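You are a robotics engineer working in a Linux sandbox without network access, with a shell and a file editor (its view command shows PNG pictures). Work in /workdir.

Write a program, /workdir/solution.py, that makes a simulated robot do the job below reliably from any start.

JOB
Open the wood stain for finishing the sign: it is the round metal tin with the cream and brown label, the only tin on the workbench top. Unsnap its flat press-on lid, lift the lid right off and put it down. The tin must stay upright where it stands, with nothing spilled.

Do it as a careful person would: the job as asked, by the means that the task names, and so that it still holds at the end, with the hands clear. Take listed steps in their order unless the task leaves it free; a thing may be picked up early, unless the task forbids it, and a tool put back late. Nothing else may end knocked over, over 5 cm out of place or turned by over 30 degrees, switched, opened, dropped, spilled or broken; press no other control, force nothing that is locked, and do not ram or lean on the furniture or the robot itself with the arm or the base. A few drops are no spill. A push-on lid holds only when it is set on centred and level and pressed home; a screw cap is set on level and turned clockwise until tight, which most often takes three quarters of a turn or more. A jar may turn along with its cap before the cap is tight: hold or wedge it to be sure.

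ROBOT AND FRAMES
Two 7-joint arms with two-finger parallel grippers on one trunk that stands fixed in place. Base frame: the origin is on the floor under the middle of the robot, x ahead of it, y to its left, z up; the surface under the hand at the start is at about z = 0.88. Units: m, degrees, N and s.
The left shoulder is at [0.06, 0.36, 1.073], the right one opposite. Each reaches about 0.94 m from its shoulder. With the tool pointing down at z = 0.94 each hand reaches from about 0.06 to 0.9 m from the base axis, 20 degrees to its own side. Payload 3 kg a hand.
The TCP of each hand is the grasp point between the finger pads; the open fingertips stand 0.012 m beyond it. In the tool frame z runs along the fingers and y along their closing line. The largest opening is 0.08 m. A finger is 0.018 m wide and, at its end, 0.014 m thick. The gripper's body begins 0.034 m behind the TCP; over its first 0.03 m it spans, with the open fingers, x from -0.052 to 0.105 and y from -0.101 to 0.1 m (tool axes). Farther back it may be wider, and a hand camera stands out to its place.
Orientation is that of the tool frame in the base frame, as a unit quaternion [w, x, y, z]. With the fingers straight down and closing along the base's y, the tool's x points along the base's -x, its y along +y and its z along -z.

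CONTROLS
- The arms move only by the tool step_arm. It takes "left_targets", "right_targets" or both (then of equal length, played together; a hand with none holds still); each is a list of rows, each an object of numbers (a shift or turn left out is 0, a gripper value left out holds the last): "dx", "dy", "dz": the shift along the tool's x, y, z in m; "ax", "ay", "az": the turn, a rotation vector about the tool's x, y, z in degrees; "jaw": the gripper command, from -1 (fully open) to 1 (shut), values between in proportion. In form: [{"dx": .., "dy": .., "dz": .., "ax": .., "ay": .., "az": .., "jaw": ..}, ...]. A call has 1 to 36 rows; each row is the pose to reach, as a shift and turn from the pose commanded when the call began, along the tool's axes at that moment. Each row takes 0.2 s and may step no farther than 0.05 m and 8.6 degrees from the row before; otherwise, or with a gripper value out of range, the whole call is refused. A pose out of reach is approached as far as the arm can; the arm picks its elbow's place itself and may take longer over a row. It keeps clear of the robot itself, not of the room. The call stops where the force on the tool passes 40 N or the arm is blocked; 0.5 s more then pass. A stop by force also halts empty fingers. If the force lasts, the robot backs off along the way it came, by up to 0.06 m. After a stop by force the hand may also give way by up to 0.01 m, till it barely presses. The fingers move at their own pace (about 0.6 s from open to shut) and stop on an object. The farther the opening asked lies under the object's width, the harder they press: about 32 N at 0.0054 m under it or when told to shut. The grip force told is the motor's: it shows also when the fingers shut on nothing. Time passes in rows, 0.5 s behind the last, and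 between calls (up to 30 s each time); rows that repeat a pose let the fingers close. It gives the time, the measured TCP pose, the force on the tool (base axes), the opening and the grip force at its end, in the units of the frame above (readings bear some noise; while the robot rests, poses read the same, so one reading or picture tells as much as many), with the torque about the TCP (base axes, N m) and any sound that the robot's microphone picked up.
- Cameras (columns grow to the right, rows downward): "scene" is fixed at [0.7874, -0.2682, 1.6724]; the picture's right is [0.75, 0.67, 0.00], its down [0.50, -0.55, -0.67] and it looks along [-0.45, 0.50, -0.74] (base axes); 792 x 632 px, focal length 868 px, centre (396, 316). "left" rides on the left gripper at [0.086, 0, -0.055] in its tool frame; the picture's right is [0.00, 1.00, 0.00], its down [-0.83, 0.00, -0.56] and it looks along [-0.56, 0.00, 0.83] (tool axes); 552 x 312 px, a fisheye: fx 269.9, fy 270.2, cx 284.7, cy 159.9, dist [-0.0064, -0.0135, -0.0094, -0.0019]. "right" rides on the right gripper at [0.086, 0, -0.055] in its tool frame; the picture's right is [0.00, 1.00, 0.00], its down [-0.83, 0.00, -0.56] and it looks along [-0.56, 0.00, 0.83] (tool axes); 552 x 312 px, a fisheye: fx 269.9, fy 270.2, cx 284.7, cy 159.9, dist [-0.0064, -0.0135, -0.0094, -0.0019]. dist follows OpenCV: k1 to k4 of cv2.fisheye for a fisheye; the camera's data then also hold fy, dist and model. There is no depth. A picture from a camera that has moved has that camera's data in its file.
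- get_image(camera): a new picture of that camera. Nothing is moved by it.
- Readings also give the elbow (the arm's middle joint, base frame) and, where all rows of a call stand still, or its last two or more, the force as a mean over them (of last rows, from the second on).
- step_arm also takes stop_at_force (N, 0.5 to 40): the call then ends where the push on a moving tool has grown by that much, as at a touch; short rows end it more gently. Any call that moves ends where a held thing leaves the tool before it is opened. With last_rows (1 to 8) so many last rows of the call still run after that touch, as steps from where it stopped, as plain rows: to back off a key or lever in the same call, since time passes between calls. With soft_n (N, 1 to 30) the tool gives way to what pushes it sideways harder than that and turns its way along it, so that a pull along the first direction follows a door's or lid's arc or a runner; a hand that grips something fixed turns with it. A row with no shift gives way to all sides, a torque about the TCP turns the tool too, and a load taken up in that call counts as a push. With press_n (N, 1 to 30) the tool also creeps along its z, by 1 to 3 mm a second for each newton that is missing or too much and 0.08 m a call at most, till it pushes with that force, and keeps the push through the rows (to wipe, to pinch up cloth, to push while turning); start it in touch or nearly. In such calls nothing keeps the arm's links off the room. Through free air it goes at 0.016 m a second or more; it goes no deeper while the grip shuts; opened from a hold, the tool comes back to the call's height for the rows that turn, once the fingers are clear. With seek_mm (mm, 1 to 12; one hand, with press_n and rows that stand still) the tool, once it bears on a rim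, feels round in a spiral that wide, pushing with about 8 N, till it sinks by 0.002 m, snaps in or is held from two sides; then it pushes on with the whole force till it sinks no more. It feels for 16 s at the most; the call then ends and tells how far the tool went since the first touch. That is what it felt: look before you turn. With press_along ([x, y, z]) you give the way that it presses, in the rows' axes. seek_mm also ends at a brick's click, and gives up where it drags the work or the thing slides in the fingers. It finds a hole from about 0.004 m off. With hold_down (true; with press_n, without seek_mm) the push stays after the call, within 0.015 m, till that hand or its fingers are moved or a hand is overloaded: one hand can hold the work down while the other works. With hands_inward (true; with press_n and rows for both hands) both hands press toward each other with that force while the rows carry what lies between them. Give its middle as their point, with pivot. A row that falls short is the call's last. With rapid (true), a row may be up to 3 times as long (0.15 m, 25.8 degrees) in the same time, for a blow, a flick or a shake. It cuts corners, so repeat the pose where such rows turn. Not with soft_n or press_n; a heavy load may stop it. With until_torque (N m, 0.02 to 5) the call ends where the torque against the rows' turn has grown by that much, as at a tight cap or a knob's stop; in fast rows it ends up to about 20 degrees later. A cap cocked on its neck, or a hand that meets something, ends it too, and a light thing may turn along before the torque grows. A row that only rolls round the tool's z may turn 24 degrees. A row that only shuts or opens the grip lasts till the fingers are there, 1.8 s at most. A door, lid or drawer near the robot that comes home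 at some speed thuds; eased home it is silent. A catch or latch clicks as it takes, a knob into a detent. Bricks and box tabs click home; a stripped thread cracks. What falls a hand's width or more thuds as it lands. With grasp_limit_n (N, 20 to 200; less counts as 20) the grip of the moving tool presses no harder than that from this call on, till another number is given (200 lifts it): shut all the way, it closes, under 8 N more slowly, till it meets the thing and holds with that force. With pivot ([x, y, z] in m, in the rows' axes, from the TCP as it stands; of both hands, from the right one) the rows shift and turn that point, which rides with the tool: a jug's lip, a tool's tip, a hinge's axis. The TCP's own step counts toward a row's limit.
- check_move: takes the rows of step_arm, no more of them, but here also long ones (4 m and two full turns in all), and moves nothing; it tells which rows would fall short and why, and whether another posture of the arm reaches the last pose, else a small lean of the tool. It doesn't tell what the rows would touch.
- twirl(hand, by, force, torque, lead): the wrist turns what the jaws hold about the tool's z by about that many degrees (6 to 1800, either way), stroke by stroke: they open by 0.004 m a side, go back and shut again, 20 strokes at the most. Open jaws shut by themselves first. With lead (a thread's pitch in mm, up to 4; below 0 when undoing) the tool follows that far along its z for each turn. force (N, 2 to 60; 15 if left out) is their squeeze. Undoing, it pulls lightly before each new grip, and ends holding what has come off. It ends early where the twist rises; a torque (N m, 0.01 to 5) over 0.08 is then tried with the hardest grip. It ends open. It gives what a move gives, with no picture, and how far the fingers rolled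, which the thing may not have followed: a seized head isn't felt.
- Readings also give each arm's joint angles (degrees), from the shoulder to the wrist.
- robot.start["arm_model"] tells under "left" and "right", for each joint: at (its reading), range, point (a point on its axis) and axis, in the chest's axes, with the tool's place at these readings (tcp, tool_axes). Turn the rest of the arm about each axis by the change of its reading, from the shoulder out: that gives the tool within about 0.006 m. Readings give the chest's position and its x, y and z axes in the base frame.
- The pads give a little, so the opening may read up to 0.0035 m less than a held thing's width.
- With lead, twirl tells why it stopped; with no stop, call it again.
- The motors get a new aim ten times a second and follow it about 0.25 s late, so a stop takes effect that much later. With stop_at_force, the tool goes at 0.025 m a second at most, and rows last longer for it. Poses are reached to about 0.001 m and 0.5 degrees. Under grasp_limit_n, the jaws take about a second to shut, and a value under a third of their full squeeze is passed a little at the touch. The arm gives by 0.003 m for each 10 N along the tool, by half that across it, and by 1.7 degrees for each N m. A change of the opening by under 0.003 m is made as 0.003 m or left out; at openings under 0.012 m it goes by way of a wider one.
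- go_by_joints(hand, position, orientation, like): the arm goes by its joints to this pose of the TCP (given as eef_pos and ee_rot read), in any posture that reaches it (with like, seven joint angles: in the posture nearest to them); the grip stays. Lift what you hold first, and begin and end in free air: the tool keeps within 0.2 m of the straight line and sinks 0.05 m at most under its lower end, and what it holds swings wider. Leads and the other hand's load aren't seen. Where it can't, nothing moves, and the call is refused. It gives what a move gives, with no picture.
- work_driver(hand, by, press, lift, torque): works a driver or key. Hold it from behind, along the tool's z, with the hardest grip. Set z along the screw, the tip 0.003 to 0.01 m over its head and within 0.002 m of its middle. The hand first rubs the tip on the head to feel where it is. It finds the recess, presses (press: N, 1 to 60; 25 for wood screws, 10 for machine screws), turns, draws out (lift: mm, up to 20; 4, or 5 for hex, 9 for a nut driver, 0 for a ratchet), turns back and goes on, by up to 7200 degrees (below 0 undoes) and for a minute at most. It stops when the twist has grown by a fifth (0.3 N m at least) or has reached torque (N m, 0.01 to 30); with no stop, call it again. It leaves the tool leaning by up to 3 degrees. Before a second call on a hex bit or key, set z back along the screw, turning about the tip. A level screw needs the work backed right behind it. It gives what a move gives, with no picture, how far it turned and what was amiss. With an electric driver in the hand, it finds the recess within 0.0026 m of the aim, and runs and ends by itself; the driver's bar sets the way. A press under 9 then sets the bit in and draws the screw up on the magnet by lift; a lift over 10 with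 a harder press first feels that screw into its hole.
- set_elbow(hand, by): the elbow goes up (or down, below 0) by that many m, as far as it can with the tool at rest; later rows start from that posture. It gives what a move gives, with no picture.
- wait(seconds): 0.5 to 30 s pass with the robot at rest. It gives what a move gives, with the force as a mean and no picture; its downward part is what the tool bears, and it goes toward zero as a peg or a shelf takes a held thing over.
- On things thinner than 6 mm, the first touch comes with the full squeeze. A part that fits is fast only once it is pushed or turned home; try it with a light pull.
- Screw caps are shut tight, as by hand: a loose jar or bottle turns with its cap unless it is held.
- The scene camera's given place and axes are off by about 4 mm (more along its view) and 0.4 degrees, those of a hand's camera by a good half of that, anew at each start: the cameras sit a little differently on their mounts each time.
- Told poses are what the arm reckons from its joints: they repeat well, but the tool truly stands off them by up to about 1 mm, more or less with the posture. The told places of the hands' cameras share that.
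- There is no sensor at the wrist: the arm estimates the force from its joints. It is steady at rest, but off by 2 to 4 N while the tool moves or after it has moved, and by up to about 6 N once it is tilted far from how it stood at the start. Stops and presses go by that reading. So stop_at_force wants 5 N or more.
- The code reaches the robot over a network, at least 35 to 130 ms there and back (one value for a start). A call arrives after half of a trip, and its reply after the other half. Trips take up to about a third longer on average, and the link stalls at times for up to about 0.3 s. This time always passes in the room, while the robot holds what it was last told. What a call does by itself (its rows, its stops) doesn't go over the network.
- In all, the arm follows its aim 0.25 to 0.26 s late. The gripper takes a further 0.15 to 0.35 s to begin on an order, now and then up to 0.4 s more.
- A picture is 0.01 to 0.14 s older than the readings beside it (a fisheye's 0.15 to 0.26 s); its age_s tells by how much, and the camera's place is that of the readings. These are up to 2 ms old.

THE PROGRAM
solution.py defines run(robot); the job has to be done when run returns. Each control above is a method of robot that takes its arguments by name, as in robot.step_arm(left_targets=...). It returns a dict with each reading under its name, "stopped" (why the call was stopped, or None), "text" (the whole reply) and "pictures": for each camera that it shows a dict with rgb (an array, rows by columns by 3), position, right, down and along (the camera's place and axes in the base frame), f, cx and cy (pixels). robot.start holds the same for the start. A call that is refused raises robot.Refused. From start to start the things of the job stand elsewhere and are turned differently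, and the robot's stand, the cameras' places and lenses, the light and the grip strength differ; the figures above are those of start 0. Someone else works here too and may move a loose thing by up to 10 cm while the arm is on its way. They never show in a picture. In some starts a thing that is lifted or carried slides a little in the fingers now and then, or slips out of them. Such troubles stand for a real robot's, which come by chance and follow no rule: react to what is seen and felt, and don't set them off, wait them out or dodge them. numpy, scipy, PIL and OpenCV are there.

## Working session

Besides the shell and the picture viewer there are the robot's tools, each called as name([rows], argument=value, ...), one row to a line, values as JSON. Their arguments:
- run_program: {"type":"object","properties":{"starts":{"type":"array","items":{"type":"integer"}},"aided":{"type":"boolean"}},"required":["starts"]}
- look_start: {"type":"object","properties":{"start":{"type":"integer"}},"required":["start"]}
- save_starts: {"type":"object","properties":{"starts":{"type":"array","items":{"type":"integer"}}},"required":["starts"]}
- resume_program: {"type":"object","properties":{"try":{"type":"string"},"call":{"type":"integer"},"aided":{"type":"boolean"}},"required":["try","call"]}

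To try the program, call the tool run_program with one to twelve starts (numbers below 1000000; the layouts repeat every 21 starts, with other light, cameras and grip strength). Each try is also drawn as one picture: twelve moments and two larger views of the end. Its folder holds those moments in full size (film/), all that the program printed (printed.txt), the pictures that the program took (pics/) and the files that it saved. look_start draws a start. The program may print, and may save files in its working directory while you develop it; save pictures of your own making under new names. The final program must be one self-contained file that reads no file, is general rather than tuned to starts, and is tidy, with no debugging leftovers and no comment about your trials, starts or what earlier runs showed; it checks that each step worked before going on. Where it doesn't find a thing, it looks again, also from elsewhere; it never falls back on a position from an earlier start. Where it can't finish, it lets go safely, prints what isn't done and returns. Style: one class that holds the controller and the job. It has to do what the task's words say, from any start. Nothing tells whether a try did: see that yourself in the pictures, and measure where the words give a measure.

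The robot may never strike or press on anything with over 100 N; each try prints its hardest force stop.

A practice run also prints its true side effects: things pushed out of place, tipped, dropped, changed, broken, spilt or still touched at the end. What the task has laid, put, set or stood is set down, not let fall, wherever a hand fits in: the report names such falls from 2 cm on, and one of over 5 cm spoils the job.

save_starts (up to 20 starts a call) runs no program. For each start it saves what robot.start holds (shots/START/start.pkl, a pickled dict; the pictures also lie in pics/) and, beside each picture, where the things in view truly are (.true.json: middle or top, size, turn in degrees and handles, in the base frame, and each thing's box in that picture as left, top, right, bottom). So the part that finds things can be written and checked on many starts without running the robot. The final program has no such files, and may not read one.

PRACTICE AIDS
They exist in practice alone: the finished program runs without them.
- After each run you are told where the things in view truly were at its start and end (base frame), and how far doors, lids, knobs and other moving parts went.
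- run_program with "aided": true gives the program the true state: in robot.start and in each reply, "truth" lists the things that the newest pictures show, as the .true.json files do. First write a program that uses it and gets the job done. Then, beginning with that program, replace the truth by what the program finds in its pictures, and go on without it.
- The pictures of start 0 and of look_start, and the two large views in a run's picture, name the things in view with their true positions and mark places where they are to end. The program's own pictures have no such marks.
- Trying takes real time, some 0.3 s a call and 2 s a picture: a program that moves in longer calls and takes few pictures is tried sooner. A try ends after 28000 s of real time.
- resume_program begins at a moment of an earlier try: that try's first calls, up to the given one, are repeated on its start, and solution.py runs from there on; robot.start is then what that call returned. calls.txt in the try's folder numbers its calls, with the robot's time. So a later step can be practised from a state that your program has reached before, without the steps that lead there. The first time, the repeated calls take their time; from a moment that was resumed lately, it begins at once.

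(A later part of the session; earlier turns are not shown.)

```bash
cd /workdir && cat my/sol.py
```

```text
"""Open the tin of wood stain and lay its lid on the bench.

The lid is wider than a gripper opens, so the two hands work as one pair of tongs:
the shut fingertips come in from opposite sides as wedges, seat in the seam under the
lid, prise it up, keep it clamped between them and set it down on bare bench.
Lengths are in m, angles in degrees, forces in N.
"""
import cv2
import numpy as np
from scipy.spatial.transform import Rotation

HANDS = ("left", "right")
SIDE = {"left": 1, "right": -1}
UP = np.array([0.0, 0.0, 1.0])

# The robot.
SHOULDER = np.array([0.06, 0.36, 1.073])
TIP_AHEAD = 0.012        # fingertip beyond the TCP
TIP_WIDTH = 0.017        # of the pad, along the tool's x
TIP_THICKNESS = 0.011    # of both pads together, where they bear
NOTCH = 0.0158           # from the fingertip back to where the lid's edge lodges
WEDGE_PITCH = 58.0       # fingers below the level while prising
CARRY_PITCH = 75.0       # steeper, so that the cameras clear the bench
HARDEST_SQUEEZE = 28.0

# The work.
BENCH_Z = 0.88
TIN_HEIGHT = 0.121       # with its lid
LID_Z = BENCH_Z + TIN_HEIGHT
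TIN_RADIUS = 0.053
LID_RADIUS = 0.052
LID_THICKNESS = 0.0035
DOT_RADIUS = 0.0158      # the orange mark in the middle of the lid

# The plan of the bench on which things are looked for.
CELL = 0.0025
PLAN = np.stack(np.meshgrid(np.arange(0.25, 1.1, CELL), np.arange(-0.75, 0.75, CELL), indexing="ij"), -1)


class Unfinished(Exception):
    """The job can't be taken any further."""


class TinOpener:
    def __init__(self, robot):
        self.robot = robot
        self.reading = dict(robot.start)
        self.aim = {hand: self.pose(hand) for hand in HANDS}    # poses last commanded
        self.tongs = None                                       # state of the pair of hands
        self.way_back = []                                      # its states that return a held lid to the tin
        self.lean = 0.0                                         # of the wrists towards the robot, for reach
        self.tin = None                                         # middle of the tin's top
        self.top = LID_Z                                        # height of the shut lid, refined by touch
        self.z_error = {hand: 0.0 for hand in HANDS}            # of each arm, found by touch
        self.sight_error = np.zeros(3)                          # of the camera that aims
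        self.unsnapped = False

    # ------------------------------------------------------------------ geometry

    @staticmethod
    def heading(degrees):
        return np.array([np.cos(np.radians(degrees)), np.sin(np.radians(degrees)), 0.0])

    @classmethod
    def finger_pose(cls, point, bearing, pitch, back=0.0, lean=0.0):
        """Tool pose of a hand that stands towards `bearing`, camera outward, and has
        `point` on the upper face of its shut fingers, `back` behind their tip.
        `lean` turns the hand within the plane of that face."""
        out, p = cls.heading(bearing), np.radians(pitch)
        face = -out * np.sin(p) + UP * np.cos(p)
        along = Rotation.from_rotvec(face * lean, degrees=True).apply(-out * np.cos(p) - UP * np.sin(p))
        position = point + (back - TIP_AHEAD) * along - TIP_WIDTH / 2 * face
        return position, np.column_stack([-face, np.cross(face, along), along])

    def tongs_poses(self, x, y, z, half, pitch=WEDGE_PITCH, axis=0.0, back=0.0, lean=0.0):
        """Both hands facing each other across (x, y, z), each `half` away from it."""
        lean *= 1 + 7 * max(z - self.top, 0)    # the higher the hands, the shorter their reach
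        poses = {}
        for hand in HANDS:
            bearing = axis + 90 * SIDE[hand]
            point = np.array([x, y, z + self.z_error[hand]]) + half * self.heading(bearing)
            poses[hand] = self.finger_pose(point, bearing, pitch, back, lean * SIDE[hand])
        return poses

    @staticmethod
    def between(start, goal):
        """Even steps from one {hand: pose} to another, each short enough for a row."""
        shifts = {h: goal[h][0] - start[h][0] for h in goal}
        turns = {h: Rotation.from_matrix(start[h][1].T @ goal[h][1]).as_rotvec() for h in goal}
        count = 1 + int(max(max(np.linalg.norm(shifts[h]) / 0.04, np.degrees(np.linalg.norm(turns[h])) / 7.5)
                            for h in goal))
        return [{h: (start[h][0] + t * shifts[h], start[h][1] @ Rotation.from_rotvec(t * turns[h]).as_matrix())
                 for h in goal} for t in np.arange(1, count + 1) / count]

    # ------------------------------------------------------------------ arm control

    def note(self, reply):
        self.reading.update(reply)
        self.unsnapped |= any("heard" in line and "pop" in line for line in reply["text"].splitlines())
        return reply

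    def pose(self, hand):
        w, x, y, z = self.reading[hand + "_ee_rot"]
        return np.array(self.reading[hand + "_eef_pos"], float), Rotation.from_quat([x, y, z, w]).as_matrix()

    def rows(self, path):
        """Arguments of step_arm or check_move for a list of {hand: pose}, with the fingers shut."""
        targets = {hand + "_targets": [] for hand in HANDS}
        for poses in path:
            for hand, (position, rotation) in poses.items():
                origin, axes = self.aim[hand]
                values = [*axes.T @ (position - origin), *Rotation.from_matrix(axes.T @ rotation).as_rotvec(True), 1]
                row = dict(zip(("dx", "dy", "dz", "ax", "ay", "az", "jaw"), map(float, values)))
                targets[hand + "_targets"].append(row)
        return targets

    def reachable(self, *path):
        return "every row is in reach" in self.robot.check_move(**self.rows(path))["text"]

    def move(self, *goals):
        """Take both hands through a number of {hand: pose}; False if they didn't get there."""
        path = [poses for start, goal in zip((self.aim, *goals), goals) for poses in self.between(start, goal)]
        for first in range(0, len(path), 36):
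            part = path[first:first + 36]
            strain = {hand: self.aim[hand][0] - self.pose(hand)[0] for hand in HANDS}
            reply = self.note(self.robot.step_arm(**self.rows(part)))
            if reply["stopped"] or "out of reach" in reply["text"]:
                kept = 0 if reply["stopped"] else 1    # arms that only fell short still squeeze as before
                self.aim = {h: (self.pose(h)[0] + kept * strain[h], self.pose(h)[1]) for h in HANDS}
                return False
            self.aim = part[-1]
        return True

    def place_tongs(self, **state):
        self.tongs = {"pitch": WEDGE_PITCH, "axis": 0.0, "back": 0.0, "lean": self.lean, **state}
        return self.move(self.tongs_poses(**self.tongs))

    def tongs_path(self, count, ease=False, **change):
        """Poses that change the state of the pair in `count` rows, with the hands in step."""
        old, new = self.tongs, {**self.tongs, **change}
        times = np.arange(1, count + 1) / count
        if ease:
            times = (1 - np.cos(np.pi * times)) / 2
        return [self.tongs_poses(**{k: old[k] + t * (new[k] - old[k]) for k in old}) for t in [*times, 1.0]]

    def shift_tongs(self, count, ease=False, **change):
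        path = self.tongs_path(count, ease, **change)
        self.tongs = {**self.tongs, **change}
        return self.move(*path)

    def settle_tongs(self):
        """In free air, take out what the hands miss their poses by."""
        self.aim = {hand: self.pose(hand) for hand in HANDS}
        return self.shift_tongs(1)

    def feel_tongs(self):
        """Measured half opening, height of each hand and squeeze of the pair."""
        local = np.array([-TIP_WIDTH / 2, 0, TIP_AHEAD - self.tongs["back"]])
        left, right = (position + rotation @ local for position, rotation in map(self.pose, HANDS))
        across = self.heading(self.tongs["axis"] + 90)
        force = np.subtract(self.reading["left_ft_force"], self.reading["right_ft_force"])
        heights = np.array([left[2] - self.z_error["left"], right[2] - self.z_error["right"]])
        return (left - right) @ across / 2, heights, force @ across / 2

    def holding(self):
        half, _, squeeze = self.feel_tongs()
        return half - self.tongs["half"] > 0.0015 and squeeze > 4

    # ------------------------------------------------------------------ seeing

    def picture(self, camera):
        return self.note(self.robot.get_image(camera=camera))["pictures"][camera]

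    @staticmethod
    def sample(picture, points, z):
        """Colours at a grid of (x, y) points at height z, and which of them are in view."""
        rays = np.dstack([points, np.full(points.shape[:2], z)]) - picture["position"]
        x, y, depth = (rays @ np.array(picture[axis]) for axis in ("right", "down", "along"))
        if "fish" in str(picture.get("model")):
            radius = np.hypot(x, y) + 1e-12
            angle = np.arctan2(radius, depth)
            scale = angle * np.polyval([*picture["dist"][::-1], 1], angle ** 2) / radius
            seen = angle < 1.0
        else:
            scale, seen = 1 / np.maximum(depth, 1e-3), depth > 0.01
        u = picture["cx"] + picture["f"] * x * scale
        v = picture["cy"] + picture.get("fy", picture["f"]) * y * scale
        rows, columns = picture["rgb"].shape[:2]
        seen &= (u >= 0) & (u <= columns - 1) & (v >= 0) & (v <= rows - 1)
        colours = cv2.remap(picture["rgb"].astype(np.float32), u.astype(np.float32), v.astype(np.float32),
                            cv2.INTER_LINEAR)
        return colours, seen

    @staticmethod
    def warmth(colours):
        return (colours[..., 0] - colours[..., 2]) / (colours[..., 0] + colours[..., 2] + 30)

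    def fit_dot(self, picture, guess, z):
        """Middle of the lid's round orange mark near `guess`, or None if there is no such mark."""
        angles = np.radians(np.arange(0, 360, 10))
        basis = np.column_stack([np.cos(angles), np.sin(angles), np.ones_like(angles)])
        radii = np.linspace(0.004, 0.028, 49)
        middle = np.array(guess, float)
        for _ in range(4):
            colours, seen = self.sample(picture, middle + basis[:, None, :2] * radii[:, None], z)
            inner = np.median(colours[:, :8], axis=(0, 1))
            outer = np.median(colours[:, -10:], axis=1)
            good = seen.all(1) & (self.warmth(inner) - self.warmth(outer) > 0.08)
            if good.sum() < 24:
                return None
            contrast = inner - outer
            share = np.einsum("ijk,ik->ij", colours - outer[:, None], contrast)
            share /= (contrast ** 2).sum(1, keepdims=True) + 1e-6
            edge = radii[0] + (radii[1] - radii[0]) * (np.clip(3 * share - 1, 0, 1).sum(1) - 0.5)
            used = good
            for _ in range(3):
                circle = np.linalg.lstsq(basis[used], edge[used], rcond=None)[0]
                miss = np.abs(basis @ circle - edge)
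                used = good & (miss <= max(0.0006, np.percentile(miss[good], 75)))
            middle += circle[:2]
        if np.mean(good & (miss < 0.001)) < 0.7 or abs(circle[2] - DOT_RADIUS) > 0.002:
            return None
        return np.append(middle, z)

    def find_lid(self, picture, z):
        """Middle of the lid if the picture shows it lying level at height z, else None."""
        colours, seen = self.sample(picture, PLAN, z)
        warmth = cv2.GaussianBlur(self.warmth(colours), (0, 0), 1.2)

        def ring(image, radius, count):
            return [np.roll(image, np.round(self.heading(a)[:2] * radius / CELL).astype(int), (0, 1))
                    for a in np.arange(count) * 360 / count]

        inner = np.min(ring(np.where(seen, warmth, 0), 0.008, 8), axis=0)
        outer = np.sort(ring(np.where(seen, warmth, 1), 0.027, 12), axis=0)
        score = inner - outer[-2] - 0.5 * np.abs(outer[6])
        for _ in range(5):
            best = PLAN[np.unravel_index(np.argmax(score), score.shape)]
            if score.max() < 0.05:
                break
            middle = self.fit_dot(picture, best, z)
            if middle is not None:
                return middle
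            score[np.linalg.norm(PLAN - best, axis=-1) < 0.025] = -1
        return None

    @staticmethod
    def disc(radius):
        size = 2 * round(radius / CELL) + 1
        return cv2.getStructuringElement(cv2.MORPH_ELLIPSE, (size, size))

    def bench_view(self, picture):
        """One picture laid onto the bench: log colours relative to the bare wood, cells
        that are plainly something else, cells that are pale (paper, or only glare), cells seen."""
        bench = self.top - TIN_HEIGHT
        colours, seen = self.sample(picture, PLAN, bench + 0.003)
        eye = np.array(picture["position"])
        height = eye[2] - bench
        seen &= np.linalg.norm(PLAN - eye[:2], axis=-1) < 2.2 * height
        for rise in np.linspace(0, TIN_HEIGHT, 12):
            spread = height / max(height - rise, 0.02)
            shadow = eye[:2] + (self.tin[:2] - eye[:2]) * spread
            seen &= np.linalg.norm(PLAN - shadow, axis=-1) > (TIN_RADIUS + 0.009) * spread
        seen = cv2.erode(seen.astype(np.uint8), self.disc(0.005)) > 0
        log = np.log(cv2.GaussianBlur(colours, (0, 0), 0.8) + 8)
        wood = seen & (log[..., 0] - log[..., 2] > 0.15) & (colours[..., 1] < 235)
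        if wood.sum() < 500:
            return log * 0, seen & False, seen | True, seen & False
        wood &= log.mean(-1) > np.percentile(log.mean(-1)[wood], 95) - 0.45
        log -= np.median(log[wood], axis=0)
        light, red = log.mean(-1), log[..., 0] - log[..., 1]
        yellow = cv2.GaussianBlur(log[..., 1] - log[..., 2], (0, 0), 1)
        lines = cv2.morphologyEx(log[..., 1], cv2.MORPH_BLACKHAT, self.disc(0.0125))
        marked = ((yellow > 0.095) | (red > 0.1) | (lines > 0.18) | (np.hypot(*np.gradient(light)) > 0.07)
                  | (light < -0.55) | ((yellow < -0.1) & (light < -0.15)))
        return log, marked & seen, (yellow < -0.14) | ~seen, seen

    def map_bench(self, pictures):
        """Cells of bare bench, and cells where something tall may stand."""
        log, marked, pale, seen = map(np.array, zip(*map(self.bench_view, pictures)))
        busy = cv2.morphologyEx((marked.any(0) | pale.all(0)).astype(np.uint8), cv2.MORPH_CLOSE, self.disc(0.005))
        regions = cv2.connectedComponents(1 - busy, connectivity=4)[1]
        woody = (busy == 0) & (seen & (np.abs(log).max(-1) < 0.15)).any(0)
        if not woody.any():
            return woody, woody
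        bare = regions == np.argmax(np.bincount(regions[woody]))
        outline = cv2.convexHull(cv2.findNonZero(bare.astype(np.uint8)))
        dark = (seen & (log.min(-1) < -0.5)).any(0) & (cv2.fillConvexPoly(busy * 0, outline, 1) > 0)
        spread = np.where(seen[..., None], log, -9).max(0) - np.where(seen[..., None], log, 9).min(0)
        shifting = (spread.max(-1) > 0.35) | (seen.sum(0) < 2)
        tall = cv2.morphologyEx((dark & shifting).astype(np.uint8), cv2.MORPH_OPEN, self.disc(0.0075))
        return bare, (cv2.dilate(tall, self.disc(0.035)) > 0) & dark

    def rank_spots(self, bare, tall):
        """Places (x, y, axis of the pair) where the lid and both hands fit, best first."""
        room, headroom = (cv2.distanceTransform(m.astype(np.uint8), cv2.DIST_L2, 5) * CELL for m in (bare, ~tall))

        def least(field, points):
            cells = np.clip(np.round((points - PLAN[0, 0]) / CELL).astype(int), 0, np.array(field.shape) - 1)
            return field[cells[..., 0], cells[..., 1]].min(1)

        def lack(have, want):
            return np.maximum(1 - have / want, 0) ** 2

        # Outlines of the hands and of the fingertips, along and across the pair's axis.
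        hand = [(r, t) for r in np.linspace(0.02, 0.125, 5) for t in np.linspace(-0.1, 0.1, 9)]
        hand += [(r, t) for r in (0.145, 0.17, 0.19) for t in (-0.035, 0, 0.035)]
        hands = np.vstack([hand, np.negative(hand)])
        tips = np.array([(r, t) for r in (-0.075, 0.075) for t in (-0.014, 0.014)])

        fits = room[::2, ::2] > LID_RADIUS - 0.004
        places, margin = PLAN[::2, ::2][fits], room[::2, ::2][fits] - LID_RADIUS
        ranked = []
        for axis in range(-60, 61, 15):
            basis = np.array([self.heading(axis + 90)[:2], self.heading(axis)[:2]])
            outline = places[:, None] + hands @ basis
            to_tin = np.linalg.norm(outline - self.tin[:2], axis=-1).min(1) - TIN_RADIUS
            stretch = np.max([np.linalg.norm(places + SIDE[h] * 0.115 * basis[0] - SHOULDER[:2] * [1, SIDE[h]], axis=1)
                              for h in HANDS], axis=0)
            cost = (4 * lack(margin, 0.025) + 10 * lack(least(headroom, outline), 0.035) + 8 * lack(to_tin, 0.05)
                    + 2 * lack(least(room, places[:, None] + tips @ basis), 0.012) + (axis / 60) ** 2
                    + (np.maximum(places[:, 0] - 0.6, 0) / 0.07) ** 2
                    + np.linalg.norm(places - self.tin[:2], axis=1) / 0.3)
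            usable = (to_tin > 0.025) & (stretch < 0.775)
            ranked += [(c, *place, axis) for c, place in zip(cost[usable], places[usable])]
        return [spot[1:] for spot in sorted(ranked)]

    def stain_shows(self):
        """Whether the left camera sees the dark brown stain where the tin's mouth should be."""
        offsets = np.stack(np.meshgrid(*[np.linspace(-0.025, 0.025, 11)] * 2), -1)
        colours, seen = self.sample(self.picture("left"), self.tin[:2] + offsets, self.top - LID_THICKNESS)
        return np.mean(seen & (self.warmth(colours) > 0.15) & (colours[..., 1] < 110)) > 0.5

    # ------------------------------------------------------------------ finding the work

    def overlook(self, left_y, right_y, x=0.48):
        """Both hands high above the bench's near side, pointing down; their two pictures."""
        down = np.diag([-1.0, 1.0, -1.0])
        poses = {hand: (np.array([x, y, LID_Z + 0.21]), down) for hand, y in zip(HANDS, (left_y, right_y))}
        self.move(poses, poses)
        return [self.picture(hand) for hand in HANDS]

    def search_lid(self, z):
        """Look for the lid at height z, from several places."""
        for view in ((0.2, -0.2, 0.48), (0.35, 0.05, 0.6), (-0.05, -0.35, 0.6)):
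            for picture in self.overlook(*view) + [self.picture("scene")]:
                lid = self.find_lid(picture, z)
                if lid is not None:
                    return lid
        return None

    def find_tin(self):
        for camera in ("scene", *HANDS):
            self.tin = self.find_lid(self.robot.start["pictures"][camera], LID_Z)
            if self.tin is not None:
                return
        self.tin = self.search_lid(LID_Z)
        if self.tin is None:
            raise Unfinished("the tin wasn't found")

    def choose_lean(self):
        """Lean the wrists towards the robot as little as lets both hands work at the tin."""
        x, y = self.tin[0] + 0.005, self.tin[1]
        for self.lean in (0, *range(4, 25)):
            if self.reachable(*[self.tongs_poses(x, y, self.top + rise, 0.04, lean=self.lean) for rise in (0.05, 0)]):
                return
        raise Unfinished("the tin is out of reach")

    def hover(self, bearing=90):
        """Both hands above the tin, with the left camera looking at it from `bearing`."""
        poses = {hand: self.finger_pose(self.tin + 0.12 * UP + 0.06 * self.heading(side), side, WEDGE_PITCH,
                                        lean=SIDE[hand] * (1.4 * self.lean + 10))
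                 for hand, side in zip(HANDS, (bearing, -90))}
        self.move(poses, poses, poses)

    def sight_lid(self, bearing=90):
        self.hover(bearing)
        return self.find_lid(self.picture("left"), LID_Z)

    def calibrate_sight(self):
        """Look at the lid from two sides: the camera's error turns with the hand, the lid doesn't."""
        bearings = (140, 90)
        first, second = (Rotation.from_euler("z", b, degrees=True).as_matrix() for b in bearings)
        for _ in range(5):
            self.choose_lean()
            sights = [self.sight_lid(bearing) for bearing in bearings]
            if sights[0] is None or sights[1] is None:
                found = self.search_lid(LID_Z)
                self.tin = self.tin if found is None else found
                continue
            error = np.append(np.linalg.solve((first - second)[:2, :2], (sights[0] - sights[1])[:2]), 0)
            if np.linalg.norm(error) < 0.02 and np.linalg.norm(sights[1] - self.tin) < 0.03:
                self.sight_error = second @ error
                self.tin = sights[1] - self.sight_error
                self.choose_lean()
                return
            self.tin = sights[1]
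        raise Unfinished("the tin's place couldn't be made sure of")

    def touch_lid(self):
        """Rest both fingertips on the shut lid to learn its height as each arm reckons it."""
        heel = TIP_WIDTH * np.cos(np.radians(WEDGE_PITCH)) + TIP_THICKNESS / 2 * np.sin(np.radians(self.lean))
        self.place_tongs(x=self.tin[0], y=self.tin[1], z=self.top + heel + 0.03, half=0.031)
        self.shift_tongs(5, z=self.top + heel + 0.004)
        self.settle_tongs()
        for depth in np.arange(0.002, 0.0125, 0.0015):
            self.shift_tongs(2, z=self.top + heel - depth)
            heights = self.feel_tongs()[1]
            borne = heights - self.tongs["z"]
            if borne.min() > 0.002 or borne.max() > 0.006:
                break
        self.shift_tongs(4, z=self.top + 0.05, half=0.05)
        if borne.min() <= 0.002 or np.ptp(borne) > 0.004:
            return False
        self.top = heights.mean() - heel
        self.z_error = {h: self.z_error[h] + z - heights.mean() for h, z in zip(HANDS, heights)}
        return True

    def survey_bench(self):
        """A map of the bench that has a place for the lid."""
        for x in (0.48, 0.58):
            bench = self.map_bench(self.overlook(0.35, 0.07, x) + self.overlook(-0.07, -0.35, x))
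            if self.rank_spots(*bench):
                return bench
        raise Unfinished("no free place for the lid was found")

    def locate_lid(self):
        """The exact place of the lid on the tin, following the tin if it has been moved; else None."""
        for _ in range(4):
            lid = self.sight_lid()
            if lid is None:
                lid = self.search_lid(LID_Z)
                if lid is None:
                    break
            else:
                lid -= self.sight_error
                if np.linalg.norm(lid - self.tin) < 0.025:
                    self.tin = self.tin if self.unsnapped else lid    # a loose lid may lie off centre
                    return lid
            self.tin = lid
            self.choose_lean()
        return None

    # ------------------------------------------------------------------ the job

    def seat_wedges(self, lid):
        """Bring the fingertips into the seam between lid and tin; True if both are felt to sit there."""
        top, clear = self.top, LID_RADIUS + 0.006 + abs(lid[1] - self.tin[1])
        if not (self.place_tongs(x=lid[0] + 0.0002 * self.lean, y=self.tin[1], z=top + 0.02, half=clear + 0.01)
                and self.shift_tongs(4, z=top - 0.0027, half=clear)
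                and self.feel_tongs()[1].max() < top - 0.001):
            return False
        self.settle_tongs()
        self.shift_tongs(round((clear - LID_RADIUS) / 0.001), half=LID_RADIUS - 0.0025)
        span = self.feel_tongs()[0]
        if abs(span - LID_RADIUS) > 0.002:
            return False
        # The lid isn't quite round, and the wedges are steadiest where it is narrowest.
        axis = -np.copysign(11, self.tin[1])
        if self.reachable(self.tongs_poses(**{**self.tongs, "axis": axis, "z": top + 0.05})):
            self.shift_tongs(4, axis=axis)
            if self.feel_tongs()[0] > span:
                self.shift_tongs(4, axis=0.0)
        self.shift_tongs(2, z=top - 0.005)
        self.shift_tongs(2, z=top - 0.0047, half=LID_RADIUS - 0.005)
        return self.feel_tongs()[1].max() < top - 0.002 or self.wedged()

    def wedged(self, depth=0.002):
        return self.feel_tongs()[0] < LID_RADIUS - depth

    def drive_wedges(self):
        """Squeeze, and if need be work the wedges to and fro, till the lid rides up on them."""
        for overlap in np.arange(0.006, 0.025, 0.002):
            went = self.shift_tongs(1, z=self.top - 0.004 - 0.0003 * self.lean, half=LID_RADIUS - overlap)
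            if not went or self.wedged(0.0055) or self.feel_tongs()[2] > HARDEST_SQUEEZE:
                break
        axis = self.tongs["axis"]
        for twist in (5, -5, 5, 0):
            if went and not self.wedged(0.0055):
                went = self.shift_tongs(4, axis=axis + twist, lean=self.lean * (1 + abs(twist) / 12))
        self.shift_tongs(2, z=self.top - 0.002, half=LID_RADIUS - 0.014)
        return self.wedged()

    def lift_lid(self):
        """True if the lid comes up between the hands and leaves the tin open."""
        self.way_back = [{**self.tongs, "z": self.top - 0.001}]
        self.shift_tongs(10, ease=True, z=self.top + 0.05)
        return self.holding() and self.stain_shows()

    def set_down(self, spots):
        """Carry the lid to the best of the spots that will do; True once it is let go there."""
        wedge, carry = np.radians(WEDGE_PITCH), np.radians(CARRY_PITCH)
        self.way_back.append(self.tongs)
        half, high = self.tongs["half"] + NOTCH * np.cos(wedge), self.tongs["z"] + NOTCH * np.sin(wedge)
        low = self.top - TIN_HEIGHT + NOTCH * np.sin(carry) + TIP_WIDTH * np.cos(carry)
        for _ in range(12):
            if not spots:
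                break
            x, y, axis = spots[0]
            over = dict(x=x, y=y, z=high, half=half, pitch=CARRY_PITCH, axis=axis, back=NOTCH, lean=0.0)
            will_do = self.reachable(*self.tongs_path(12, **over), self.tongs_poses(**{**over, "z": low}))
            if will_do:
                self.carry(over)
                if not self.holding():
                    return False
                will_do = self.reachable(*self.tongs_path(12, ease=True, z=low))    # from the posture now taken
            if not will_do:
                spots = [s for s in spots if s[2] != axis or np.hypot(s[0] - x, s[1] - y) > 0.025]
                continue
            if self.lower_lid(low):
                self.way_back = []
                self.shift_tongs(3, z=low - 0.0005, half=LID_RADIUS - 0.001)
                self.shift_tongs(18, half=LID_RADIUS + 0.006)    # the lid slides down the fingers
                self.shift_tongs(3, z=low + 0.003, half=LID_RADIUS + 0.011)
                self.shift_tongs(8, z=high)
                return True
            self.shift_tongs(12, ease=True, z=high)
            spots = [s for s in spots if np.hypot(s[0] - x, s[1] - y) > 0.05]
        raise Unfinished("the lid couldn't be put down anywhere")

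    def carry(self, state):
        way = np.linalg.norm([state[k] - self.tongs[k] for k in "xyz"]) + abs(state["axis"] - self.tongs["axis"]) / 250
        return self.shift_tongs(int(way / 0.016) + 6, ease=True, **state)

    def lower_lid(self, z):
        """Take the lid down to the bench; False if something is felt in the way."""
        for count, gap in ((12, 0.02), (3, 0.01), (3, 0.001)):
            went = self.shift_tongs(count, ease=count > 3, z=z + gap)
            if not went or self.feel_tongs()[1].mean() - self.tongs["z"] > 0.003:
                return False
        return True

    def let_go(self):
        """Bring the hands back down to the tin if they may have the lid, then part and raise them."""
        while self.way_back:
            self.carry(self.way_back.pop())
        if self.tongs["half"] < LID_RADIUS:
            self.shift_tongs(14, half=LID_RADIUS + 0.008)
        self.shift_tongs(4, z=self.top + 0.06, half=LID_RADIUS + 0.02)

    def check_result(self):
        z = self.top - TIN_HEIGHT + LID_THICKNESS
        lid_lies = (any(self.find_lid(self.picture(hand), z) is not None for hand in HANDS)
                    or self.search_lid(z) is not None)
        self.hover()
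        if not lid_lies:
            raise Unfinished("the lid isn't seen lying on the bench")
        if not self.stain_shows():
            raise Unfinished("the open tin isn't seen in its place")

    def open_tin(self):
        self.find_tin()
        for _ in range(3):
            self.calibrate_sight()
            if self.touch_lid():
                break
        else:
            raise Unfinished("the lid couldn't be felt")
        bench = self.survey_bench()
        for _ in range(6):
            lid = self.locate_lid()
            if lid is None:
                raise Unfinished("the lid isn't seen on the tin, and it hasn't been set down")
            if (self.seat_wedges(lid) and self.drive_wedges() and self.lift_lid()
                    and self.set_down(self.rank_spots(*bench))):
                return self.check_result()
            self.let_go()
        raise Unfinished("the lid couldn't be lifted off")

    def run(self):
        try:
            self.open_tin()
            print("Done: the tin stands open and its lid lies on the bench.")
        except (Unfinished, self.robot.Refused) as reason:
            print("Not done:", reason)
            if self.way_back:
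                self.let_go()


def run(robot):
    TinOpener(robot).run()
```

```bash
cd /workdir && cat my/dbg.py; cat my/k.sh; cat my/l.sh; ls runs | tail -20
```

```text
# ---- practice instrumentation
np.set_printoptions(precision=1, suppress=True, linewidth=200)
_T={}
_say=print
def _log(*a):
    with open('log.txt','a') as f: _say(*a,file=f)
def print(*a): _say(*a); _log('K',*a)
def _wrap(name,after):
    f=getattr(TinOpener,name)
    def g(self,*a,**k):
        r=f(self,*a,**k); after(self,r,a,k); return r
    setattr(TinOpener,name,g)
def _note(s,r,a,k):
    t=r.get('truth') or []
    if isinstance(t,dict): t=t.get('things',[])
    for x in t: _T[x['name']]=x
    if r.get('stopped'): _log('STOP',r['stopped'][:80])
    for l in r['text'].splitlines():
        if not l.startswith(('time','left_','right_','chest')) and 'pictures' not in r or 'short' in l or 'heard' in l: _log('   txt',l[:200])
_wrap('note',_note)
def _err(p): return (np.array(p[:2])-_T['lid']['centre'][:2])*1000 if 'lid' in _T and p is not None else ''
def _lid():
    if 'lid' not in _T: return ''
    l=_T['lid']; t=_T.get('wood stain tin',l); return f"lid-tin {np.round((np.array(l['centre'])-t['centre'])*1000-[0,0,61])} tilt {l['tilt']} tin {t['centre'][:2]}"
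_wrap('calibrate_sight',lambda s,r,a,k:_log('K cal',_err(s.tin),'lean',s.lean) if s.lean else _log('cal',_err(s.tin),'bias',s.sight_error[:2]*1000))
_wrap('locate_lid',lambda s,r,a,k:(_log('K loc',_err(r),_lid() if s.unsnapped else '')))
_wrap('touch_lid',lambda s,r,a,k:_log('K touch',r,'%.1f'%(s.top*1000)))
_wrap('seat_wedges',lambda s,r,a,k:_log('K seat',r,s.tongs['axis']))
_wrap('drive_wedges',lambda s,r,a,k:_log('K drive',r,'P' if s.unsnapped else '','h%.1f'%(s.feel_tongs()[0]*1000)))
_wrap('lift_lid',lambda s,r,a,k:_log('K lift',r,_lid()))
_wrap('set_down',lambda s,r,a,k:_log('K down',r,np.array([s.tongs[q] for q in 'xy'])*1000,s.tongs['axis']))
def _st(s,r,a,k):
    h,z,H=s.feel_tongs(); _log('  cmd h%.1f z%.1f a%.0f | h%.1f z%s H%.0f %s'%(s.tongs['half']*1000,(s.tongs['z']-s.top)*1000,s.tongs['axis'],h*1000,(z-s.top)*1000,H,'P' if s.unsnapped else ''))
_wrap('shift_tongs',_st)
def _spots(s,r,a,k):
    bare,tall=a; v=np.zeros(bare.shape+(3,),np.uint8); v[bare]=200; v[tall]=(0,0,255)
    if r: cv2.circle(v,tuple(int(q) for q in ((np.array(r[0][:2])-PLAN[0,0])/CELL)[::-1]),21,(0,160,0),1)
    cv2.imwrite('map.png',v[::-1,::-1])
_wrap('rank_spots',_spots)
#!/bin/bash
# key lines of the last batch
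n=${2:-$(ls runs | sort | tail -1 | cut -d_ -f1)}
for d in $(ls -d runs/${n}_* | sort -V); do echo -n "${d#runs/}: "; grep -h -E "${1:-^K|STOP}" $(find $d -name log.txt) | sed 's/^K //' | tr '\n' ';'; echo; done
#!/bin/bash
n=$(ls runs | sort | tail -1 | cut -d_ -f1)
for s in "$@"; do echo == $s; tail -n +${FROM:-8} runs/${n}_start$s/log.txt | grep "  cmd" | sed 's/  cmd //; s/ | /|/; s/  */ /g' | tr '\n' ';'; echo; done
034_start38
034_start59
034_start80
034_start9
035_start101
035_start12
035_start17
035_start18
035_start19
035_start20
035_start3
035_start38
035_start59
035_start7
036_start101
036_start122
036_start17
036_start38
036_start59
036_start80
```

```bash
cd /workdir && cat runs/036_start17/log.txt | cut -c1-220 | head -90
```

```text
K cal [-0.8 -0.6] lean 10
  cmd h31.0 z14.0 a0 | h31.0 z[14.1 13.5] H0 
  cmd h31.0 z14.0 a0 | h30.8 z[13.1 14.5] H0 
  cmd h31.0 z8.0 a0 | h30.9 z[11.1  9.7] H-1 
  cmd h31.0 z6.5 a0 | h31.0 z[10.7  9.2] H-1 
  cmd h50.0 z50.0 a0 | h50.4 z[50.  50.6] H-1 
K touch True 1001.0
K loc [-1.1  0.8] 
  cmd h58.0 z-2.7 a0 | h57.8 z[-3.4 -2.2] H-1 
  cmd h58.0 z-2.7 a0 | h58.6 z[-2.2 -2.9] H-1 
  cmd h49.5 z-2.7 a0 | h52.6 z[-1.9 -2.6] H5 
  cmd h49.5 z-5.0 a0 | h52.4 z[-4.1 -3.9] H4 
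  cmd h47.0 z-4.7 a0 | h52.3 z[-4.  -3.7] H8 
K seat True 0.0
  cmd h46.0 z-7.0 a0 | h52.6 z[-4.8 -3.5] H10 
  cmd h44.0 z-7.0 a0 | h52.5 z[-4.7 -3.6] H13 
  cmd h42.0 z-7.0 a0 | h52.3 z[-4.7 -3.7] H15 
  cmd h40.0 z-7.0 a0 | h52.2 z[-4.7 -3.8] H19 
  cmd h38.0 z-7.0 a0 | h52.2 z[-4.6 -3.6] H22 
  cmd h36.0 z-7.0 a0 | h52.1 z[-4.7 -3.6] H24 
   txt heard: pop
  cmd h34.0 z-7.0 a0 | h47.9 z[-1.8 -0.6] H23 P
  cmd h32.0 z-7.0 a0 | h45.8 z[-0.5  0.4] H22 P
  cmd h38.0 z-2.0 a0 | h43.3 z[0.8 2.1] H9 P
K drive True P h43.3
  cmd h38.0 z50.0 a0 | h38.3 z[50.8 50.2] H0 P
K lift False lid-tin [  4. -12.   0.] tilt 0 tin [0.865, 0.015]
  cmd h38.0 z-1.0 a0 | h38.7 z[4.5 8.3] H-0 P
  cmd h60.0 z-1.0 a0 | h60.2 z[-0.  -0.7] H-1 P
  cmd h72.0 z60.0 a0 | h72.1 z[61.1 60.5] H-0 P
K loc  lid-tin [ -33.  -99. -107.] tilt 169 tin [0.865, 0.015]
K Not done: the lid isn't seen on the tin, and it hasn't been set down
```

```bash
cd /workdir && for s in 59 80 122 38 101; do echo == $s; grep -n -A16 "K seat" runs/036_start$s/log.txt | head -26 | cut -c1-200; done
```

```text
== 59
13:K seat True 0.0
14-  cmd h46.0 z-7.0 a0 | h51.8 z[-4.5 -3.5] H8 
15-  cmd h44.0 z-7.0 a0 | h51.7 z[-4.3 -3.5] H11 
16-  cmd h42.0 z-7.0 a0 | h51.6 z[-4.4 -3.5] H14 
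17-  cmd h40.0 z-7.0 a0 | h51.7 z[-4.3 -3.9] H18 
18-  cmd h38.0 z-7.0 a0 | h51.6 z[-4.2 -3.9] H21 
19-  cmd h36.0 z-7.0 a0 | h51.8 z[-4.2 -3.8] H25 
20-   txt heard: pop
21-  cmd h34.0 z-7.0 a0 | h45.6 z[-1.2  0.8] H18 P
22-  cmd h38.0 z-2.0 a0 | h44.2 z[0.7 1.6] H10 P
23-K drive True P h44.2
24-  cmd h38.0 z50.0 a0 | h38.4 z[49.5 50.5] H-1 P
25-K lift False lid-tin [-9.  9. 72.] tilt 19 tin [0.866, 0.011]
26-  cmd h38.0 z-1.0 a0 | h39.2 z[4.1 4.1] H-0 P
27-  cmd h60.0 z-1.0 a0 | h60.1 z[-0.7 -0.7] H-1 P
28-  cmd h72.0 z60.0 a0 | h72.6 z[60.9 61.4] H-1 P
29-K loc [-0.5  0.8] lid-tin [-5. 13.  0.] tilt 0 tin [0.866, 0.011]
--
35:K seat True 0.0
36-  cmd h46.0 z-7.0 a0 | h50.1 z[-3.9 -3.2] H8 P
37-  cmd h44.0 z-7.0 a0 | h49.4 z[-3.3 -2.1] H9 P
38-  cmd h42.0 z-7.0 a0 | h49.1 z[-3.3 -2. ] H11 P
39-  cmd h40.0 z-7.0 a0 | h48.1 z[-2.4 -1.3] H13 P
40-  cmd h38.0 z-7.0 a0 | h47.9 z[-2.4 -1.4] H16 P
41-  cmd h36.0 z-7.0 a0 | h47.0 z[-1.9 -1. ] H18 P
42-  cmd h34.0 z-7.0 a0 | h45.9 z[-1.4 -0.2] H19 P
== 80
13:K seat True 0.0
14-  cmd h46.0 z-7.0 a0 | h52.4 z[-3.9 -3.9] H11 
15-  cmd h44.0 z-7.0 a0 | h52.3 z[-4.  -3.8] H15 
16-  cmd h42.0 z-7.0 a0 | h52.2 z[-4.  -3.7] H17 
17-  cmd h40.0 z-7.0 a0 | h52.2 z[-3.9 -3.7] H20 
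18-  cmd h38.0 z-7.0 a0 | h52.1 z[-3.7 -3.8] H23 
19-   txt heard: pop
20-  cmd h36.0 z-7.0 a0 | h47.7 z[-1.3 -0.5] H21 P
21-  cmd h34.0 z-7.0 a0 | h46.6 z[-0.7  0.1] H22 P
22-  cmd h32.0 z-7.0 a0 | h45.5 z[-0.   0.7] H24 P
23-  cmd h38.0 z-2.0 a0 | h44.6 z[0.7 1.6] H11 P
24-K drive True P h44.6
25-  cmd h38.0 z50.0 a0 | h38.0 z[51.  50.5] H1 P
26-K lift False lid-tin [-63. -21. -69.] tilt 76 tin [0.866, 0.011]
27-  cmd h38.0 z-1.0 a0 | h39.2 z[4.7 4.6] H2 P
28-  cmd h60.0 z-1.0 a0 | h60.0 z[ 0.  -0.4] H1 P
29-  cmd h72.0 z60.0 a0 | h72.5 z[60.8 60.1] H2 P
== 122
13:K seat True 0.0
14-  cmd h46.0 z-7.0 a0 | h52.6 z[-3.8 -3.7] H11 
15-  cmd h44.0 z-7.0 a0 | h52.4 z[-3.7 -3.7] H14 
16-  cmd h42.0 z-7.0 a0 | h52.4 z[-3.6 -3.6] H18 
17-  cmd h40.0 z-7.0 a0 | h52.3 z[-3.5 -3.6] H20 
18-   txt heard: pop
19-  cmd h38.0 z-7.0 a0 | h50.2 z[-1.4 -3.2] H20 P
20-  cmd h36.0 z-7.0 a0 | h47.4 z[-0.4 -1. ] H19 P
21-  cmd h34.0 z-7.0 a0 | h45.9 z[0.2 0.2] H20 P
22-  cmd h38.0 z-2.0 a0 | h43.5 z[2.1 2.3] H10 P
23-K drive True P h43.5
24-  cmd h38.0 z50.0 a0 | h37.7 z[50.8 50.5] H-0 P
25-K lift False lid-tin [ 3. -9.  0.] tilt 0 tin [0.869, 0.015]
26-  cmd h38.0 z-1.0 a0 | h38.7 z[5.2 8. ] H1 P
27-  cmd h60.0 z-1.0 a0 | h60.0 z[-0.  0.] H-0 P
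28-  cmd h72.0 z60.0 a0 | h72.0 z[61.2 61.2] H-0 P
29-K loc [-0.9  2.6] lid-tin [ -2. -45.   0.] tilt 0 tin [0.869, 0.016]
--
35:K seat True 0.0
36-  cmd h46.0 z-7.6 a0 | h48.2 z[-4.7 -5.6] H5 P
37-  cmd h44.0 z-7.6 a0 | h47.7 z[-4.8 -5.7] H8 P
38-  cmd h42.0 z-7.6 a0 | h47.4 z[-4.7 -5.6] H11 P
39-  cmd h40.0 z-7.6 a0 | h46.5 z[-5.2 -5.7] H12 P
40-  cmd h38.0 z-7.6 a0 | h46.2 z[-5.2 -6. ] H15 P
41-  cmd h38.0 z-2.0 a0 | h45.4 z[-2.5 -0.5] H14 P
42-K drive True P h45.4
== 38
13:K seat True 0.0
14-  cmd h46.0 z-7.0 a0 | h52.8 z[-3.9 -3.4] H11 
15-  cmd h44.0 z-7.0 a0 | h52.7 z[-3.9 -3.4] H14 
16-  cmd h42.0 z-7.0 a0 | h52.6 z[-3.8 -3.4] H17 
17-  cmd h40.0 z-7.0 a0 | h52.5 z[-3.8 -3.8] H21 
18-  cmd h38.0 z-7.0 a0 | h52.1 z[-3.8 -3.8] H23 
19-   txt heard: pop
20-  cmd h36.0 z-7.0 a0 | h48.9 z[-1.2 -1.4] H23 P
21-  cmd h34.0 z-7.0 a0 | h47.6 z[-0.7 -0.3] H22 P
22-  cmd h32.0 z-7.0 a0 | h47.5 z[-0.7 -0.3] H25 P
23-  cmd h30.0 z-7.0 a0 | h47.3 z[-0.6 -0.2] H28 P
24-  cmd h30.0 z-7.0 a5 | h47.0 z[0.4 0.8] H28 P
25-  cmd h30.0 z-7.0 a-5 | h46.9 z[0.9 0.7] H27 P
26-  cmd h30.0 z-7.0 a5 | h46.7 z[0.8 1. ] H26 P
27-  cmd h30.0 z-7.0 a0 | h46.0 z[0.3 0.9] H25 P
28-  cmd h38.0 z-2.0 a0 | h46.0 z[1.1 1.3] H13 P
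29-K drive True P h46.0
== 101
13:K seat True 0.0
14-  cmd h46.0 z-7.0 a0 | h53.2 z[-4.1 -3.6] H13 
15-  cmd h44.0 z-7.0 a0 | h53.2 z[-4.3 -3.6] H16 
16-  cmd h42.0 z-7.0 a0 | h53.2 z[-4.3 -3.5] H18 
17-  cmd h40.0 z-7.0 a0 | h53.0 z[-4.2 -3.2] H21 
18-   txt heard: pop
19-  cmd h38.0 z-7.0 a0 | h49.4 z[-2.1 -0.7] H20 P
20-  cmd h36.0 z-7.0 a0 | h48.9 z[-2.1 -0.4] H22 P
21-  cmd h34.0 z-7.0 a0 | h48.1 z[-1.9  0.5] H25 P
22-  cmd h32.0 z-7.0 a0 | h47.7 z[-1.8  1.1] H27 P
23-  cmd h30.0 z-7.0 a0 | h47.3 z[-1.8  1.3] H30 P
24-  cmd h30.0 z-7.0 a5 | h46.2 z[-0.8  2.5] H28 P
25-  cmd h38.0 z-2.0 a5 | h46.1 z[0.4 3.3] H13 P
26-K drive True P h46.1
27-  cmd h38.0 z50.0 a5 | h45.2 z[50.6 50.9] H13 P
28-K lift True lid-tin [15.  4. 63.] tilt 11 tin [0.865, 0.008]
29-  cmd h46.4 z63.4 a-30 | h52.1 z[65.8 63.9] H11 P
```

```bash
cd /workdir && grep -c "out of reach" runs/036_*/log.txt; grep -h "out of reach" runs/036_*/log.txt | head -5 | cut -c1-250; sed -n 1,400p runs/036_start17/calls.txt | cut -c1-160 | tail -32; ls my
```

```text
runs/036_start101/log.txt:0
runs/036_start122/log.txt:0
runs/036_start17/log.txt:0
runs/036_start38/log.txt:0
runs/036_start59/log.txt:15
runs/036_start80/log.txt:0
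   txt left hand out of reach, approached as far as the arm can: row 3 (row 3: the arm is stretched; short by 0.007 m and 1.0 degrees)
   txt right hand out of reach, approached as far as the arm can: row 3 (row 3: the arm is stretched; short by 0.015 m and 2.0 degrees)
   txt right hand out of reach, approached as far as the arm can: row 1 (row 1: the arm is stretched; short by 0.005 m and 1.0 degrees)
   txt left hand out of reach, approached as far as the arm can: row 3 (row 3: the arm is stretched; short by 0.011 m and 1.0 degrees)
   txt right hand out of reach, approached as far as the arm can: row 3 (row 3: the arm is stretched; short by 0.015 m and 2.0 degrees)
36 31.2 s step_arm
37 33.2 s step_arm
38 33.3 s check_move
39 34.6 s step_arm
40 35.8 s step_arm
41 36.8 s step_arm
42 37.8 s step_arm
43 38.8 s step_arm
44 39.8 s step_arm
45 40.9 s step_arm
46 41.9 s step_arm
47 42.9 s step_arm
48 43.9 s step_arm
49 45.1 s step_arm
50 47.9 s step_arm
51 50.5 s step_arm
52 54.0 s step_arm
53 55.6 s step_arm
54 57.0 s step_arm
55 57.1 s get_image
56 60.6 s step_arm
57 60.7 s get_image
58 60.8 s get_image
59 60.9 s get_image
60 63.4 s step_arm
61 63.4 s get_image
62 63.5 s get_image
63 63.6 s get_image
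64 66.7 s step_arm
65 66.8 s get_image
66 66.9 s get_image
67 67.0 s get_image
a.png
b.png
crop.py
crop2.py
dbg.py
det.py
det2.py
e1.py
e10.py
e11.py
e12.py
e13.py
e14.py
e15.py
e16.py
e17.py
e18.py
e19.py
e2.py
e20.py
e21.py
e22.py
e23.py
e24.py
e3.py
e4.py
e5.py
e6.py
e7.py
e8.py
e9.py
f1.py
f2.py
f3.py
f4.py
grid.py
k.sh
l.sh
lib.py
maps.py
o1.py
p.sh
reach.py
res.sh
sheet.py
sol.py
sol_v1.py
sol_v2.py
sol_v3.py
spot.py
spot2.py
spot3.py
spot4.py
spot5.py
spot6.py
t1.py
t2.py
vis.py
```

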